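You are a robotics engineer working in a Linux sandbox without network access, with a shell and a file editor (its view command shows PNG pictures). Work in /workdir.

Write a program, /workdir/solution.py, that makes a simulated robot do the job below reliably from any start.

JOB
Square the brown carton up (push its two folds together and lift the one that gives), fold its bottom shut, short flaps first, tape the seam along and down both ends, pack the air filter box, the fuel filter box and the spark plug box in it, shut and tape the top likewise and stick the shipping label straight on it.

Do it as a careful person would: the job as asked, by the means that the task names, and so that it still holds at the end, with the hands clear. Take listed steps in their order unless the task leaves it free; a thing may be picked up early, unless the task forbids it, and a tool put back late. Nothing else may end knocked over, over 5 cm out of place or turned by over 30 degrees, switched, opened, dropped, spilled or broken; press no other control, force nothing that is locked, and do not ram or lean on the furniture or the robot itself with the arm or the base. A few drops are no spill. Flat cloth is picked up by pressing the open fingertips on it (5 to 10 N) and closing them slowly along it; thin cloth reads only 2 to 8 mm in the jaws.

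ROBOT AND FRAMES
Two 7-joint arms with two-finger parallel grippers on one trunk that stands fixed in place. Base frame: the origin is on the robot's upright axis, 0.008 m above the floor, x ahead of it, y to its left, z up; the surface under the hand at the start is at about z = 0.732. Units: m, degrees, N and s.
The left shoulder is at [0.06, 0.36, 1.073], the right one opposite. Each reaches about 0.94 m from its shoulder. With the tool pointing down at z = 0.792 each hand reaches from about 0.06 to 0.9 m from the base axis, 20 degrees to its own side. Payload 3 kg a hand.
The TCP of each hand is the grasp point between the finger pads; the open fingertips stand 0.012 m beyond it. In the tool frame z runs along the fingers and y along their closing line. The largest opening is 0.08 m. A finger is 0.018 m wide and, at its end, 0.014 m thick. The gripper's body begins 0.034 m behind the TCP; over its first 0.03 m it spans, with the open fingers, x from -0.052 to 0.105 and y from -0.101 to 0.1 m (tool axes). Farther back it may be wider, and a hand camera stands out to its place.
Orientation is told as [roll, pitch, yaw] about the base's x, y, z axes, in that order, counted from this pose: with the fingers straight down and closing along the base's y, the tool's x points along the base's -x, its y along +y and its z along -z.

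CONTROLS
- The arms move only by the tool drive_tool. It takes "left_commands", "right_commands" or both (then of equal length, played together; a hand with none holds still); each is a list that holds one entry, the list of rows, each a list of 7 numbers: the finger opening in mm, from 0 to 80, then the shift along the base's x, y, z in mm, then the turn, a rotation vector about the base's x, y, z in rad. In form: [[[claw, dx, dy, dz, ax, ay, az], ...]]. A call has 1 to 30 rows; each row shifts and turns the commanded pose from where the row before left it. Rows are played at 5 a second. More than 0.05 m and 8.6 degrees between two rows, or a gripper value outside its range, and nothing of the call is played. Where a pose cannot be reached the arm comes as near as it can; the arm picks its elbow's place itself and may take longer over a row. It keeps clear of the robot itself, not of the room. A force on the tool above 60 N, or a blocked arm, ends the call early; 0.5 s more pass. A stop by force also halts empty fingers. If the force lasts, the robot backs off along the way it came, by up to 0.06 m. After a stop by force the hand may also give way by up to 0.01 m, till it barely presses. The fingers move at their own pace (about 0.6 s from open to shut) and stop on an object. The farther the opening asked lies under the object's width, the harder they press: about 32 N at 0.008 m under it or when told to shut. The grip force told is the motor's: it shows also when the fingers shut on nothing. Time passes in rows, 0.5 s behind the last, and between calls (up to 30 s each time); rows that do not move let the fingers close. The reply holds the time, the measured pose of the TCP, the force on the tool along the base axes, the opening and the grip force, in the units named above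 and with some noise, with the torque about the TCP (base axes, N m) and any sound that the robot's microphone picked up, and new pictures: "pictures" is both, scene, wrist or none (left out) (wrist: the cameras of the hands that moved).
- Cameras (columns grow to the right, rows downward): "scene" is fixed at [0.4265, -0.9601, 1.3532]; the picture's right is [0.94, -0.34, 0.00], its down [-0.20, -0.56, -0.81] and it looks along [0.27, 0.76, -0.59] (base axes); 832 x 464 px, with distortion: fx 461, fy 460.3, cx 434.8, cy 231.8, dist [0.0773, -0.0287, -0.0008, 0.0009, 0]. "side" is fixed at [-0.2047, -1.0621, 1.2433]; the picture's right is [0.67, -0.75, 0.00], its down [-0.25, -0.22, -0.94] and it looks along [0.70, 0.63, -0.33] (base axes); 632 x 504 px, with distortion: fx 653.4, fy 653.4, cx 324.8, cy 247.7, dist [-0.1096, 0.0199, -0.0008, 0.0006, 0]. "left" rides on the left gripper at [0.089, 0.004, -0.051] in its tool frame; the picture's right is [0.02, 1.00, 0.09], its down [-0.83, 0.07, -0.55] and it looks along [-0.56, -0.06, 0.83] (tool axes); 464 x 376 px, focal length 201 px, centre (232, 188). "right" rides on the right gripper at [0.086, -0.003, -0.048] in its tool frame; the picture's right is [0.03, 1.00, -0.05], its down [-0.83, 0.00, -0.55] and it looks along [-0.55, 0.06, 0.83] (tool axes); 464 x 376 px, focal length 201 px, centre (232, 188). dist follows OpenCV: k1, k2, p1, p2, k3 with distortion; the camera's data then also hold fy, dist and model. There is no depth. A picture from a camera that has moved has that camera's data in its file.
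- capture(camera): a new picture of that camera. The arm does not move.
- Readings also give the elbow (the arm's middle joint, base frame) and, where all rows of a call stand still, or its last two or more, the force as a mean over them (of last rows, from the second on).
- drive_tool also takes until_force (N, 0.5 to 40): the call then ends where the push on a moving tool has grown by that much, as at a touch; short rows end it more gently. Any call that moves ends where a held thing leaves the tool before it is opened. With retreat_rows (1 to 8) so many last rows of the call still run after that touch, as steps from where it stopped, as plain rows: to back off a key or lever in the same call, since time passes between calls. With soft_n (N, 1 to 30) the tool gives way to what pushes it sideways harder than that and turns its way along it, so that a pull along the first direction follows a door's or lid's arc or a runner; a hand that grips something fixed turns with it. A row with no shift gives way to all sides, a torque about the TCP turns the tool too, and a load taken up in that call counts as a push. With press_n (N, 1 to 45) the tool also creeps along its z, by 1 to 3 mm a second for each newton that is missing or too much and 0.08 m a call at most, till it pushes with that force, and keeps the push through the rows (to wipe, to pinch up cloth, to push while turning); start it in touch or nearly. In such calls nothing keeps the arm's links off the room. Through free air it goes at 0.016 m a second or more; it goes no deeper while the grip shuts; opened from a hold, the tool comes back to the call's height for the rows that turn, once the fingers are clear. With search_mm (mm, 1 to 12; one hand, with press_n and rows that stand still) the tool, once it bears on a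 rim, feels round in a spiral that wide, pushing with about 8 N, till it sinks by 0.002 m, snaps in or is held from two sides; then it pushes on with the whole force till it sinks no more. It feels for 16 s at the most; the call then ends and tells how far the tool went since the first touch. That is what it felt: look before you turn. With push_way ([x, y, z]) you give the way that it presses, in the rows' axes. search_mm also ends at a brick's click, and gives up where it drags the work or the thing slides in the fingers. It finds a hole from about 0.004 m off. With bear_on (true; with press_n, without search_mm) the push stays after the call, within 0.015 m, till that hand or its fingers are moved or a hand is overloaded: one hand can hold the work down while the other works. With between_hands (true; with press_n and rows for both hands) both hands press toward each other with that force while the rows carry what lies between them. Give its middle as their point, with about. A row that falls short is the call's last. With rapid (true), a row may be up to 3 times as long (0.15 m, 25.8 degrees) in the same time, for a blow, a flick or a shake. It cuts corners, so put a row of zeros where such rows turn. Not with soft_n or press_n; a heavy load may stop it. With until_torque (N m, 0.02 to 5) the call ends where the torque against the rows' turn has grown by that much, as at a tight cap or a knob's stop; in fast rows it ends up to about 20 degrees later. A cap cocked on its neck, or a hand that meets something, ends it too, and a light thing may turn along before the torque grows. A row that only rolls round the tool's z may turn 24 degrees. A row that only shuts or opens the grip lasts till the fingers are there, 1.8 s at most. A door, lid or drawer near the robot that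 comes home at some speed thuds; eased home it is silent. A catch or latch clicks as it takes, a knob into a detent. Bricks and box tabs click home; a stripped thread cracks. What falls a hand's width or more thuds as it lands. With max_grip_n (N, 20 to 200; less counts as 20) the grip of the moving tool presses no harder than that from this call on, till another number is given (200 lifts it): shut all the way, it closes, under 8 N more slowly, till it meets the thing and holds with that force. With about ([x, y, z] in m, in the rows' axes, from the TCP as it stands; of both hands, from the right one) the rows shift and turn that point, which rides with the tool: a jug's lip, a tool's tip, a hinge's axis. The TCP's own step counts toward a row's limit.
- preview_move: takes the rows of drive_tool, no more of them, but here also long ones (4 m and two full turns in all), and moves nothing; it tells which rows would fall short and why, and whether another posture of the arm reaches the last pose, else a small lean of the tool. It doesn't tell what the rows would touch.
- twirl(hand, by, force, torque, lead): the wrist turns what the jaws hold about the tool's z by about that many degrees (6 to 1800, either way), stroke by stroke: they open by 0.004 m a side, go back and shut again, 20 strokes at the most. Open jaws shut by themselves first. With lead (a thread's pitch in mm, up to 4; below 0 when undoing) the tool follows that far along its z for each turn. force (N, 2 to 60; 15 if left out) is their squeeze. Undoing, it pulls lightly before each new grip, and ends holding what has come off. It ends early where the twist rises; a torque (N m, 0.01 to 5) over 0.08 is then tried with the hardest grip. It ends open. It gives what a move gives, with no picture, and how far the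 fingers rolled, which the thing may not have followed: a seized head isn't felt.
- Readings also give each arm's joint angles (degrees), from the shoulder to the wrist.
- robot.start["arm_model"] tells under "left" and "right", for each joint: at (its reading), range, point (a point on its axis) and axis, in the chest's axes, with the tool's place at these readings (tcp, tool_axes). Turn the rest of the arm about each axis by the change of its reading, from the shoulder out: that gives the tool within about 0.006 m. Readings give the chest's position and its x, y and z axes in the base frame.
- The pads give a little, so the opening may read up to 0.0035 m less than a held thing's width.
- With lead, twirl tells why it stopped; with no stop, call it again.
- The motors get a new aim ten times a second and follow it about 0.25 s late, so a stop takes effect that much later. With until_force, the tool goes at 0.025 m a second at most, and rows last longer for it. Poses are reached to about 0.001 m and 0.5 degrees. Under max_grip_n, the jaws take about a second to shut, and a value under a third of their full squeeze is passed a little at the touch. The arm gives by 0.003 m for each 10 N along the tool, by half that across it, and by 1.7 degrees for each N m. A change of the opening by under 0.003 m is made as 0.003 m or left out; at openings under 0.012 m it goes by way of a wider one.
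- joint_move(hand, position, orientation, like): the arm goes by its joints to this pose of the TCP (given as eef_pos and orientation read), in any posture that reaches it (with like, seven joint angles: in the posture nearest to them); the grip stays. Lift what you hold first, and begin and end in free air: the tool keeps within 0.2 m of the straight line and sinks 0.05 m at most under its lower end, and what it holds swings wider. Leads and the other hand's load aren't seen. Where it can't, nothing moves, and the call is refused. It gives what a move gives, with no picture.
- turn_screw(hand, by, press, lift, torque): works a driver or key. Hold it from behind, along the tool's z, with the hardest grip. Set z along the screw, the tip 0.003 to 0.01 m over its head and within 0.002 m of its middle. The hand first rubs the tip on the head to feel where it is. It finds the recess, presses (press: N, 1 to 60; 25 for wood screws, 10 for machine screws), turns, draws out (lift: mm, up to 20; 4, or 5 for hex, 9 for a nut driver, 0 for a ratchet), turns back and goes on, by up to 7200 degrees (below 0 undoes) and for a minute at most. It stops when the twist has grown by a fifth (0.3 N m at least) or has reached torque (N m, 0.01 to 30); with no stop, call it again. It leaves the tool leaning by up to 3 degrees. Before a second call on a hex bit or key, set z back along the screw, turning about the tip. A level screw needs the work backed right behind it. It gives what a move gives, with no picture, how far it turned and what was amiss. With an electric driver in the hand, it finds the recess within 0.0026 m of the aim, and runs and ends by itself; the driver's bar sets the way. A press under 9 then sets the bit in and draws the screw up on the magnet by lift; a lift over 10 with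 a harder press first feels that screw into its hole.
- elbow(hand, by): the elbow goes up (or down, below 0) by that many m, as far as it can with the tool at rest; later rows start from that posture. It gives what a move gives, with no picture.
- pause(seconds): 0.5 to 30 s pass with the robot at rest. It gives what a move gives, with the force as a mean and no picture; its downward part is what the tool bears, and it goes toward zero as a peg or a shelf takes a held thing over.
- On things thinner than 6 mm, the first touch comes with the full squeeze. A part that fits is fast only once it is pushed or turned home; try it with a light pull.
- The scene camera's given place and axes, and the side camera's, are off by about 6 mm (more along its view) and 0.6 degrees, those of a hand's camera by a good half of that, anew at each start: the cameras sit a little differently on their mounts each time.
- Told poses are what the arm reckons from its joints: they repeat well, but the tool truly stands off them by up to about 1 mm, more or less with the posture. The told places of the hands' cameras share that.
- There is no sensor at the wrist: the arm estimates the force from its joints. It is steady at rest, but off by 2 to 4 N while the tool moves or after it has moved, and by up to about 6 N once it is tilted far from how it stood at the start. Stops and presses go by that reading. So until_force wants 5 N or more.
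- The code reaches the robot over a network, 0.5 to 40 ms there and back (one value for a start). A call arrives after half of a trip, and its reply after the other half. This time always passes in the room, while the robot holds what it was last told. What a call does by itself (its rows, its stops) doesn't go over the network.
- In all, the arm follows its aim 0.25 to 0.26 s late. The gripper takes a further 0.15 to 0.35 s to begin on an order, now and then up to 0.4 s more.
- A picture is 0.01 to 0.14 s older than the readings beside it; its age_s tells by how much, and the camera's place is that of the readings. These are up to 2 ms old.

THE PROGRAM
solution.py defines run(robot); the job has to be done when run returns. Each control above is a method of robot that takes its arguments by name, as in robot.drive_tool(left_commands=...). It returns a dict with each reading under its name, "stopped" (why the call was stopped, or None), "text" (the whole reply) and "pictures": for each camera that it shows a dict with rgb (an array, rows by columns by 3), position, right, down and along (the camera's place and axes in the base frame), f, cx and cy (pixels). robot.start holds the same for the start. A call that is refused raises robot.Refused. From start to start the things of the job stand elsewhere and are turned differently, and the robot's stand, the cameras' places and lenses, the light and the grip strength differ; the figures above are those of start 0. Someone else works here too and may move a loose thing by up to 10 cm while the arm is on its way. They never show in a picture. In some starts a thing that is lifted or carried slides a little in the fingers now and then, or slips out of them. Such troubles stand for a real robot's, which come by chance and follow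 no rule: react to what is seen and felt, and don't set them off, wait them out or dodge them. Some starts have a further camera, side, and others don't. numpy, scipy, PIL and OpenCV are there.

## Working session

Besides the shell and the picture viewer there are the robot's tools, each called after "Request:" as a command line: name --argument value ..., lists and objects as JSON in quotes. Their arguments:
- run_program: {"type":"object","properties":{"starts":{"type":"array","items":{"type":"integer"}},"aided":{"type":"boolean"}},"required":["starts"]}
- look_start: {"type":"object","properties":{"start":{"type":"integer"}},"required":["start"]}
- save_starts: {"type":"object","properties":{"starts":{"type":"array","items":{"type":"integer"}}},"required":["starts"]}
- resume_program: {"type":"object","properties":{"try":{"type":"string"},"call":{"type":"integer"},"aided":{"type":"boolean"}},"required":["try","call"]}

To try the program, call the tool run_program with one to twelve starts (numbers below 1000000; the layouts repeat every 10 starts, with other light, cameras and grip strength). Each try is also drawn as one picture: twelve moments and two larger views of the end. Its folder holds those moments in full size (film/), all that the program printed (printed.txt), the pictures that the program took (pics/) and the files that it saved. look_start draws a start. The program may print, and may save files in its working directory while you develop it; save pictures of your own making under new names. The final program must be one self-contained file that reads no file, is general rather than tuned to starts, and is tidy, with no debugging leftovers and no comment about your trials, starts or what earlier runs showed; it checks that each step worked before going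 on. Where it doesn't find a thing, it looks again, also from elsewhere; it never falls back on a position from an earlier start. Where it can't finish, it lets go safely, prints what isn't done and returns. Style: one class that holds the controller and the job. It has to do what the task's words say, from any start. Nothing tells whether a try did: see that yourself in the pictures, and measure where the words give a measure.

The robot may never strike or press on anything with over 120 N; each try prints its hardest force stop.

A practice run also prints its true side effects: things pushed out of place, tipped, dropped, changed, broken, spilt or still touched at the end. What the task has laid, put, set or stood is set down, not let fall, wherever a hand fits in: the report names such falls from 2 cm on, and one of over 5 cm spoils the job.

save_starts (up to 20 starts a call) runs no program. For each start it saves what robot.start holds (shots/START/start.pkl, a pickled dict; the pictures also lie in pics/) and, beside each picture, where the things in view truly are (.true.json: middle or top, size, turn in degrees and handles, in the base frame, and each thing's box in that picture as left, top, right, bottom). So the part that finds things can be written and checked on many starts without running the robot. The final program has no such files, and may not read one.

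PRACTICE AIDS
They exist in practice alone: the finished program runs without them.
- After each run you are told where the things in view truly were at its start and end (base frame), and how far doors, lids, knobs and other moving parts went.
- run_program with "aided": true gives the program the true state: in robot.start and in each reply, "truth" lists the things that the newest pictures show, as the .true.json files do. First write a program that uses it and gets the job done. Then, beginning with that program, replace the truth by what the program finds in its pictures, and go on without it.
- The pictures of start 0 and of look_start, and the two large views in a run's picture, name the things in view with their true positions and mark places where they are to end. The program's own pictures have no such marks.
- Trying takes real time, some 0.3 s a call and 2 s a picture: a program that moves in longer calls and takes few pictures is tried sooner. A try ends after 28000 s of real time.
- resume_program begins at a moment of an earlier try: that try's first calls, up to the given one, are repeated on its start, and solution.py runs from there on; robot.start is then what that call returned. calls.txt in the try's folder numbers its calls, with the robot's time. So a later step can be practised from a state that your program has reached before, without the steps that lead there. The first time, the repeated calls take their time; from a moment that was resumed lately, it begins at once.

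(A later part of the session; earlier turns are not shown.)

```bash
cd /workdir && cat build.sh lg.sh dev/harness.py dev/ed.py
```

```text
#!/bin/sh
# build.sh            -> clean solution.py
# build.sh FIRST LAST [RUN|-] [TRIES] [extra.py] -> with the dev harness
cd /workdir; cat src/*.py > solution.py
if [ -n "$1" ]; then
  R=""; [ -n "$3" ] && [ "$3" != "-" ] && R=$(basename $(ls -d runs/$3* | head -1))
  cat dev/harness.py $5 >> solution.py
  echo "FIRST, LAST, RESUME, TRIES = $1, $2, '$R', ${4:-0}" >> solution.py
  [ -n "$R" ] && python3 -c "import pickle;print('$R call',pickle.load(open('runs/$R/step$1.pkl','rb'))['n'])"
fi
python3 -m py_compile solution.py
#!/bin/sh
cd /workdir; N=${1:-$(ls runs | tail -1 | cut -c1-3)}
for R in runs/${N}*; do echo "== $R"; sed 's/  */ /g' $R/log.txt | cut -c1-200; tail -n 6 $R/printed.txt; done


# ================= development harness
import pickle, os, time, builtins, traceback
np.set_printoptions(precision=4, suppress=True, linewidth=170)
_LOG = open('log.txt', 'w')
def print(*a, **k): builtins.print(*a, **k, file=_LOG, flush=True)
TRUE_NAMES = {'gun': 'red tape gun', 'label': 'shipping label', 'board': 'leaflet'}
def true_carton(T):
    t = {k[13:]: v for k, v in T.items() if k.startswith('brown')}
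    th = [t[k]['now'] if k != 'back wall' else 180 - t[k]['now'] for k in ('left wall', 'right wall', 'back wall') if k in t]
    th = th[0] if th else 90.
    s, h, e = 0.075 * cos(th), 0.075 * sin(th), 0.0017
    mid = dict(front=np.array([-s, 0, -h - e]), back=np.array([s, 0, h + e]), right=np.array([0.11 + e, 0, 0]), left=np.array([-0.11 - e, 0, 0]))
    A, B = [], []
    for k, v in t.items():
        w = k.split()
        if k == '': A.append(mid['front']); B.append(v['centre'])
        elif w[-1] == 'wall': A += [mid[w[0]], mid[w[0]] - 0.05 * Y]; B += [v['centre'], np.array(v['centre']) + 0.05 * np.array(v['axis'])]
        elif w[-1] == 'flap': A.append(mid[w[0]] + Y * (1 if w[1] == 'top' else -1) * (0.0505 if w[0] in ('front', 'back') else 0.047)); B.append(v['pivot'])
    if len(A) < 4: return None
    A, B = np.array(A), np.array(B)
    R = Rotation.align_vectors(B - B.mean(0), A - A.mean(0))[0].as_matrix(); C = B.mean(0) - R @ A.mean(0)
    return C, R, th, {k: v for k, v in t.items() if 'flap' in k}, C + R @ mid['front']
class Dev(CartonPacker):
    n = 0; truth = {}; verbose = False; stale = True
    def call(self, control, **a):
        self.n += 1
        try: r = super().call(control, **a)
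        except RuntimeError as e: self.n -= 1; print(f'   [{self.n}] {str(e)[:170]}'); raise
        if control == 'capture':
            self.truth = {**({} if self.stale else self.truth), **{t['name']: t for t in r.get('truth') or ()}}; self.stale = False
            return r
        ex = [l[:150] for l in r['text'].split('\n') if not l.startswith(('t:', 'left_', 'right_', 'chest', 'stops so far', 'stopped', 'heard: rip', 'right joints allow', 'left joints allow'))]
        f = max(np.linalg.norm(self.force(h)) for h in HANDS)
        if ex or f > 35 or r['stopped'] and 'until_force' not in a: print(f'   [{self.n}] {control} F{f:.0f}', (r['stopped'] or '')[:110], ex)
        if self.verbose: self.tell()
        return r
    def tell(self, tag=''):
        F = self.frames['carton']
        print(f'   [{self.n}]', tag, *[f"{h[0].upper()} {(within(inverse(F), self.pose(h))[0] * 1000).round(1)} F{(self.force(h) @ F[1]).round(1)} g{self.gap(h) * 1000:.0f}" for h in HANDS])
    def picture(self, hand):
        v = super().picture(hand); v['n'] = self.n
        pickle.dump({k: x for k, x in v.items() if k not in ('smooth', 'tones', 'free')}, open(f'v{self.n}.pkl', 'wb'))
        return v
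    def peek(self, tag='', cam='scene'):
        self.stale = True; p = self.call('capture', camera=cam)['pictures'][cam]; pickle.dump(p, open(f'p{self.n}.pkl', 'wb'))
        print(f'   [{self.n}] peek', tag, self.versus('carton')); self.stale = True
    def versus(self, name):
        if name not in self.frames: return ''
        F = self.frames[name]
        if name == 'carton':
            t = true_carton(self.truth)
            if not t: return ''
            C, R, th, flaps, front = t; out = f'true th {th:.1f} at {((C if self.middle else front) - F[0]) @ F[1] * 1000 // 0.1 / 10} yaw {wrap(heading(R[:, 0]) - place_of(F)[2], 0, 180):.1f}'
            if self.middle:
                up = [v for v in flaps.values() if v['pivot'][2] > C[2]]
                out += f' tilt {np.degrees(np.arccos(min(abs(R[2, 1]), 1))):.1f} flaps ' + str([next((round(v['now']) for v in up if (np.array(v['pivot']) - C) @ F[1] @ d > 0.05), None) for d in (-Y, X, Y, -X)])
            return out
        t = self.truth.get(TRUE_NAMES.get(name, name))
        if not t: return ''
        p = np.array(t['handles'][0] if name == 'gun' else t['centre'])
        return f"true at {(p - F[0]) @ F[1] * 1000 // 0.1 / 10} yaw {wrap(t['yaw'] + 90 * (name in ('label', 'board')) - place_of(F)[2], 0, 180):.1f}" + (f" scale {max(t['size']) / GOODS[name][0]:.3f} tilt {t.get('tilt')}" if name in GOODS else '')
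    def locate(self, name, views, *a, **k):
        FITS.clear(); ok = super().locate(name, views, *a, **k); self.stale = True
        print(f"  [{self.n}] {name[:6]} v{[v['n'] for v in views]} {FITS}", *((np.round(place_of(self.frames[name]), 3), np.round(self.forms[name], 2 if name in GOODS else 1), self.versus(name)) if ok else ['NOT FOUND']))
        return ok
    def run(self, first=0, last=99):
        for i, (name, *step) in list(enumerate(self.steps()))[first:last + 1]:
            pickle.dump({k: v for k, v in self.__dict__.items() if k != 'robot'}, open(f'step{i}.pkl', 'wb'))
            print(f"STEP {i} {name} (call {self.n}, t {self.reading['t']:.0f}, cpu {time.process_time():.0f})")
            try: self.attempt(*step, **({'tries': TRIES} if TRIES else {}))
            except Exception: print(*traceback.format_exc().splitlines()[-1 if 'RuntimeError' in traceback.format_exc()[-300:] else -9:], sep='\n'); return
        pickle.dump({k: v for k, v in self.__dict__.items() if k != 'robot'}, open(f'step{i + 1}.pkl', 'wb'))
        print(f"END (call {self.n}, t {self.reading['t']:.0f}, cpu {time.process_time():.0f})")
FITS = []; _fit = fit_outline
def fit_outline(*a, **k):
    r = _fit(*a, **k); FITS.append(round(float(r[1]), 2)); return r
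def run(robot):
    if RESUME:
        j = Dev.__new__(Dev); j.__dict__.update(pickle.load(open(f'/workdir/runs/{RESUME}/step{FIRST}.pkl', 'rb'))); j.robot = robot; j.verbose = False; j.patch()
    else: j = Dev(robot)
    j.run(FIRST, LAST)
_cg = Dev.check_grip
def check_grip(self, hand, views):
    FITS.clear(); a = self.held[hand][1]
    try: _cg(self, hand, views)
    finally: b = self.held[hand][1]; print(f"  [{self.n}] grip v{[v['n'] for v in views]} {FITS}", ((b[0] - a[0]) * 1000).round(1), np.degrees(rotvec(b[1] @ a[1].T))[1].round(1))
Dev.check_grip = check_grip
def goods(self):
    self.stale = True; self.call('capture', camera='scene'); self.call('capture', camera='left'); self.call('capture', camera='right'); F = self.frames['carton']
    print('   goods', self.versus('carton'), *[f"\n     {n[:3]} {((np.array(t['centre']) - F[0]) @ F[1] * 1000).round()} yaw {wrap(t['yaw'] - place_of(F)[2], 0, 90):.0f} tilt {t.get('tilt')}" for n in GOODS for t in [self.truth.get(n)] if t])
Dev.goods = goods
def patch(self):
    self.__dict__.setdefault('stances', dict.fromkeys(self.forms, 0))
    if abs(self.robot.start.get('t', self.reading['t']) - self.reading['t']) > 3:
        self.reading = self.robot.start; self.aimed = {h: (*self.pose(h), 1000 * self.gap(h)) for h in HANDS}; self.n = int(globals().get('AT', 0)); self.held = {}
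Dev.patch = patch
import glob
def sub(a,b,n=1):
    fs=[f for f in sorted(glob.glob('/workdir/src/*.py')) if a in open(f).read()]
    assert len(fs)==1,(fs,a); s=open(fs[0]).read(); assert n==0 or s.count(a)==1,(s.count(a),a); open(fs[0],'w').write(s.replace(a,b))
def redef(name,text):
    """replace a function or method by new text ('' deletes it)"""
    import re
    for f in sorted(glob.glob('/workdir/src/*.py')):
        L=open(f).read().split('\n')
        for i,l in enumerate(L):
            m=re.match(r'( *)def '+name+r'\(',l)
            if m and len(m[1])<=4:
                k=i+1
                while k<len(L) and (not L[k].strip() or len(L[k])-len(L[k].lstrip())>len(m[1])): k+=1
                if text:
                    while not L[k-1].strip(): k-=1
                open(f,'w').write('\n'.join(L[:i]+(text.strip('\n').split('\n') if text else [])+L[k:])); return
    raise KeyError(name)
```

```bash
cd /workdir && cat dev/p1.py dev/off.py dev/c1.py /tmp/x.py; nproc; free -g; df -h . | tail -1; ls runs | wc -l; du -sh runs
```

```text
exec(open('/workdir/dev/off.py').read())
W=pickle.load(open('/workdir/dev/worlds.pkl','rb'))
def world(s):
    j=packer(s); w=W[s]; j.table=w['table']; j.table_edges=w['table_edges']
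    for n,f in w['frames'].items():
        p=place_of(f)
        if n=='label': p[2]=wrap(p[2],0,180)
        if n=='board' and p[0]<0.8: p[0]=1.0
        j.note(n,level_frame(*p,j.table),w.get('forms',{}).get(n))
    return j
def top(j,extra=()):
    im=np.full((300,560,3),255,np.uint8); px=lambda p:(int((0.55-p[1])*350),int((1.2-p[0])*350))
    for c in j.swept:
        h=c[2]-j.table-0.06
        if h<c[3]: cv2.circle(im,px(c),int(350*np.sqrt(c[3]**2-max(h,0)**2)),(225,225,225),-1)
    for n,o in j.table_edges: t=np.cross(Z,n); cv2.line(im,px(n*o-2*t),px(n*o+2*t),(0,0,255),1)
    def box(b,c): cv2.polylines(im,[cv2.convexHull(np.array([px(p) for p in corners(b)]))],True,c,1)
    for b in extra: box(b,(180,180,0))
    for n,B in j.boxes.items():
        for b in (B if n!='carton' else [within(j.frames[n],FLAT_CARTON)]): box(b,(0,0,0))
    box(within(j.squaring_place,FLAT_CARTON),(255,0,0)); box(within(j.work_place,block((LENGTH,WIDTH,0))),(0,160,0))
    return im
if __name__=='__main__':
    ims=[]
    for s in map(int,sys.argv[1:] or range(10)):
        j=world(s); t0=time.time(); j.choose_places(); t1=time.time()
        print(s,'work',np.round(place_of(j.work_place),3),round(j.burden(j.work_place,*closing_work())[0],2),'sq',np.round(np.subtract(place_of(j.squaring_place),place_of(j.frames['carton'])),3),round(j.burden(j.squaring_place,*squaring_work())[0],2),round(t1-t0),end=' | ')
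        old=[]
        for n in (*GOODS,'gun'):
            a=j.awkwardness(n,j.frames[n])
            if a>0.6:
                old+=j.boxes[n]; j.note(n,j.parking_place(n)); print(n[:3],round(a,1),'->',round(j.awkwardness(n,j.frames[n]),1),end=' ')
        print(round(time.time()-t1)); ims.append(top(j,old))
    save('o',sheet(ims,3))
import glob,pickle,json,sys,time,types
exec(''.join(open(f).read() for f in sorted(glob.glob('/workdir/src/*.py'))))
np.set_printoptions(precision=3,suppress=True,linewidth=170)
def save(n,im): cv2.imwrite(f'/workdir/pics/{n}.png',np.ascontiguousarray(im[...,::-1]))
def packer(s=0): return CartonPacker(types.SimpleNamespace(start=pickle.load(open(f'/workdir/shots/{s}/start.pkl','rb'))))
def draw(view,boxes,colour,im=None,k=2):
    im=cv2.resize(view['rgb'],None,fx=k,fy=k,interpolation=cv2.INTER_CUBIC) if im is None else im
    for b in boxes:
        for a,c in EDGES:
            P=b[0]+np.array([a,c])*b[2]@b[1].T
            if ((P-view['camera'][0])@view['camera'][1][:,2]).min()>0.01:
                p=((project(view,P)+0.5)*k-0.5).round().astype(int); cv2.line(im,p[0].tolist(),p[1].tolist(),(255,0,255),1)
    if colour:
        for p in outline_matches(view,boxes,colour,3)[2]: cv2.circle(im,((p+0.5)*k-0.5).round().astype(int).tolist(),1,(0,255,0),-1)
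    return im
def sheet(ims,cols):
    ims=list(ims)+[0*ims[0]]*(-len(ims)%cols); return np.vstack([np.hstack(ims[i:i+cols]) for i in range(0,len(ims),cols)])
T=pickle.load(open('/workdir/dev/truth.pkl','rb'))
def old_views(s):
    j=packer(s); V=[]
    for h in HANDS:
        p0=j.robot.start['pictures'][h]; j.mount[h]=within(inverse(j.pose(h)),(p0['position'],aim(p0['along'],p0['right'])))
        p=pickle.load(open(f'/workdir/runs/003_start{s}/{h[0]}.pkl','rb')); told=(p['position'],aim(p['along'],p['right']))
        V.append(j.developed(dict(p,hand=h,told=told,tool=within(told,inverse(j.mount[h])),gap=0.08,other=np.radians([-60,-20,0,90,0,90,0]))))
    j.table=T[s]['brown carton']['foot_top_z'][0]
    return j,V
def true_pose(th,n):
    t=th.get({'carton':'brown carton','gun':'red tape gun','label':'shipping label','board':'leaflet'}.get(n,n))
    return t and [*(t['handles'][0] if n=='gun' else t['centre'])[:2],t['yaw']+90*(n in('label','board'))]
def state(run,step):
    j=CartonPacker.__new__(CartonPacker); j.dir=glob.glob(f'/workdir/runs/{run}*')[0]; j.__dict__.update(pickle.load(open(f'{j.dir}/step{step}.pkl','rb'))); return j
def vw(j,n): return j.developed(pickle.load(open(f'{j.dir}/v{n}.pkl','rb')))
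exec(open('/workdir/dev/off.py').read())
def dist(a,b): return (np.linalg.norm(a[:,None,:3]-b[:,:3],axis=-1)-a[:,None,3]-b[:,3]).min()
SPOTS=((0.635,-0.135,-10),(0.687,-0.037,-17.5),(0.665,0.037,-15),(0.62,-0.162,-2.5),(0.665,-0.175,-15))
def check(paths,spots=SPOTS):
  for P in spots:
    p=placed(level_frame(*P,0.74),paths); Q={h:easiest(h,p[h]) for h in HANDS}
    D=[dist(a,b) for a,b in zip(*[arm_spheres(h,Q[h][0]) for h in HANDS])]
    print(P,'D',(np.array(D)*1000).round(),'sL',Q['left'][1].round(1),'sR',Q['right'][1].round(1))
if __name__=='__main__':
  for m in (ON_FLAPS,LID): check(short_flap_paths(m,[(0,0.1,0.01)]+[(a, np.interp(a, (0, 90), (0.05, 0.03)), 0) for a in range(0,161,20)]))
AT = 525
_move = Dev.move
def move(self, paths, **k):
    r = _move(self, paths, **k)
    if 'step' in k or 'max_grip_n' in k or 'until_force' in k:
        self.stale = True; p = self.call('capture', camera='scene')['pictures']['scene']; pickle.dump(p, open(f'p{self.n}.pkl', 'wb'))
        p = self.call('capture', camera='left')['pictures']['left']; pickle.dump(p, open(f'p{self.n}.pkl', 'wb'))
        L = self.truth.get('shipping label', {}); F = self.label_place(); self.tell(L and f"{((np.array(L['centre']) - F[0]) @ F[1] * 1000).round()} yaw {wrap(L['yaw'] - place_of(F)[2], 0, 90):.0f} {L['size']} {L['tilt']}")
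    return r
Dev.move = move
def patch(self, _p=Dev.patch): _p(self); self.note('carton', self.frames['carton'], [91.5, 90, 90, 90, 90])
Dev.patch = patch
2
               total        used        free      shared  buff/cache   available
Mem:               3           0           3           0           0           3
Swap:              0           0           0
/dev/vda        252G  2.6G   79G   4% /
67
991M	runs
```

```bash
cd /workdir && ./lg.sh 060 | cut -c1-190; ls runs/060*/ | tr '\n' ' '; cat mont.py
```

```text
== runs/060_start16
STEP 18 sticking the label on (call 525, t 1162, cpu 1)
 [529] carton v[527, 529] [0.97] [ 0.645 -0.135 -12.862] [92. 89.5 92. 99.1 90. ] true th 88.3 at [ 0.5 -0.7 51.6] yaw 0.1 tilt 0.0 flaps [90, 91, 90, 94]
 [531] label v[531] [1.0] [ 0.858 0.215 -22.569] [] true at [-0.5 -0.3 74.5] yaw 0.6
 [534] label v[534] [1.0] [ 0.857 0.214 -22.499] [] true at [-0.2 1.5 74.5] yaw 0.5
 [537] [129. 363. -30.] yaw -9 [0.076, 0.114, 0.0] 0 L [ 83.2 394.4 95.2] F[-0.1 2.1 -0.3] g46 R [ -39.9 -142.9 292.8] F[ 0.1 0.1 -0.6] g80
 [540] [132. 363. -19.] yaw -10 [0.076, 0.114, 0.0] 3 L [ 82.3 394.6 95.5] F[-4.2 2. 0.7] g0 R [ -40. -142.9 292.9] F[ 0.1 0.1 -0.8] g80
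 [543] [127. 364. 64.] yaw -10 [0.076, 0.114, 0.0] 44 L [ 88.2 393.5 204.6] F[ 0.3 3.1 -0.9] g0 R [ -40. -142.9 292.8] F[-0. 0.2 -0.6] g80
 [544] joint_move was refused: it found no way there; nothing moved
 [548] [17. 0. 89.] yaw -0 [0.076, 0.114, 0.0] 51 L [-17.1 24.4 233.4] F[-0.5 1.9 1.2] g0 R [-125.7 -321.4 293.5] F[-0. -1.1 -0.6] g80
 [548] joint_move was refused: it found no way there; nothing moved
 [552] [-311. 519. 134.] yaw -16 [0.076, 0.114, 0.0] 92 L [-312.4 496.7 292.2] F[2.5 0.1 0.7] g80 R [-125.7 -321.5 293.6] F[ 0.5 -1.6 -1.8] g80
 [554] carton v[554] [0.96] [ 0.645 -0.135 -12.632] [ 91.6 86.8 92. 108.6 90. ] true th 88.3 at [ 0.4 -0.2 51.6] yaw -0.1 tilt 0.0 flaps [90, 91, 90, 94]
 [561] [ 3. 7. 21.] yaw 12 [0.076, 0.114, 0.0] 18 L [-46.8 19.9 140.7] F[0.1 3. 1. ] g0 R [ 2. -116.6 299.9] F[ 0.1 -1.2 -1.8] g80
 [567] [ 3. 7. 21.] yaw 12 [0.076, 0.114, 0.0] 20 L [-46.6 20.1 140.7] F[0.2 2.7 1.5] g0 R [ 40.3 25.1 119. ] F[-2. -3.9 8.6] g0
 [570] [ 0. 7. 17.] yaw 12 [0.076, 0.114, 0.0] 18 L [-46.8 20. 140.9] F[-0.7 2.5 1.5] g16 R [ 40.3 25.1 119. ] F[-2.1 -3.6 8.9] g0
 [573] [-3. 8. 1.] yaw 12 [0.076, 0.114, 0.0] 4 L [-106.7 20.3 140.9] F[ 1.4 1.5 -0.5] g16 R [ 40.3 25.1 118.9] F[-1.9 -3.8 9.2] g0
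 [576] [-3. 8. 1.] yaw 12 [0.076, 0.114, 0.0] 4 L [-186.2 20.6 190.2] F[ 1.2 1.6 -0.7] g16 R [ 40.4 25.2 119. ] F[-1.2 -3.1 7.9] g0
 [579] [-3. 8. -1.] yaw 12 [0.076, 0.114, 0.0] 0 L [-186.2 20.8 190.5] F[ 0.6 1.7 -0.7] g16 R [ 40.9 24.5 159.6] F[ 0.2 -1.8 -2.7] g0
STEP 19 pressing the label down (call 579, t 1270, cpu 1)
 [587] [-3. 9. -1.] yaw 12 [0.076, 0.114, 0.0] 0 L [-311.7 499.3 293.9] F[ 1.5 1.8 -0.3] g80 R [ 40.9 25. 116.1] F[-3.7 -5. 13.7] g36
 [590] [-3. 8. -1.] yaw 12 [0.076, 0.114, 0.0] 0 L [-311.4 499.4 293.7] F[ 1.7 1.7 -0.2] g80 R [ 40.8 24.8 135.7] F[-0.6 -1.9 -2.3] g36
 [593] [-2. 10. -1.] yaw 12 [0.076, 0.114, 0.0] 0 L [-311.7 499.3 293.9] F[1.7 1.7 0.2] g80 R [ 1.1 24.8 116.2] F[-4.4 -3.7 13.1] g36
 [596] [-3. 9. -1.] yaw 12 [0.076, 0.114, 0.0] 0 L [-311.3 499.4 293.7] F[1.5 1.8 0.3] g80 R [ -0.3 24.8 135. ] F[-0. -0.3 -1.6] g36
 [599] [-2. 10. -1.] yaw 12 [0.076, 0.114, 0.0] 0 L [-311.8 499.3 293.9] F[1.4 1.7 0.2] g80 R [-39.9 24.9 115.9] F[-5.3 -5.8 16. ] g36
 [602] [-2. 10. -1.] yaw 12 [0.076, 0.114, 0.0] 0 L [-311.3 499.4 293.7] F[1.3 1.8 0.2] g80 R [-40. 24.7 135.2] F[ 0.2 -0.2 -1.7] g36
END (call 606, t 1308, cpu 2)
calls.txt film film.png log.txt p536.pkl p537.pkl p539.pkl p540.pkl p542.pkl p543.pkl p547.pkl p548.pkl p551.pkl p552.pkl p560.pkl p561.pkl p566.pkl p567.pkl p569.pkl p570.pkl p572.pkl p573.pkl p575.pkl p576.pkl p578.pkl p579.pkl p586.pkl p587.pkl p589.pkl p590.pkl p592.pkl p593.pkl p595.pkl p596.pkl p598.pkl p599.pkl p601.pkl p602.pkl pics printed.txt solution.py step18.pkl step19.pkl step20.pkl v527.pkl v529.pkl v531.pkl v534.pkl v554.pkl v606.pkl #!/usr/bin/env python3
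# usage: mont.py out cols scale files...   (pkl or png; file:x0,y0,x1,y1 crops)
import sys,pickle,numpy as np,cv2
from PIL import Image,ImageDraw
out,cols,sc=sys.argv[1],int(sys.argv[2]),float(sys.argv[3])
ims=[]
for f in sys.argv[4:]:
    crop=None
    if ':' in f: f,c=f.split(':'); crop=tuple(map(int,c.split(',')))
    im=Image.fromarray(pickle.load(open(f,'rb'))['rgb']) if f.endswith('pkl') else Image.open(f).convert('RGB')
    if crop: im=im.crop(crop)
    if sc<0: im=im.rotate(180)
    im=im.resize((int(im.size[0]*abs(sc)),int(im.size[1]*abs(sc))),Image.LANCZOS)
    ImageDraw.Draw(im).text((3,3),'/'.join(f.split('/')[-2:])[-34:],fill=(255,255,0))
    ims.append(im)
W=max(i.size[0] for i in ims);H=max(i.size[1] for i in ims)
o=Image.new('RGB',(cols*W,-(-len(ims)//cols)*H))
for j,i in enumerate(ims): o.paste(i,((j%cols)*W,(j//cols)*H))
o.save('/workdir/pics/'+out+'.png'); print(o.size)
```

```bash
cd /workdir && R=runs/060_start16; python3 mont.py o 3 1 $R/v534.pkl $R/p540.pkl $R/p543.pkl $R/p548.pkl $R/v554.pkl $R/v606.pkl
```

```text
(1392, 752)
```

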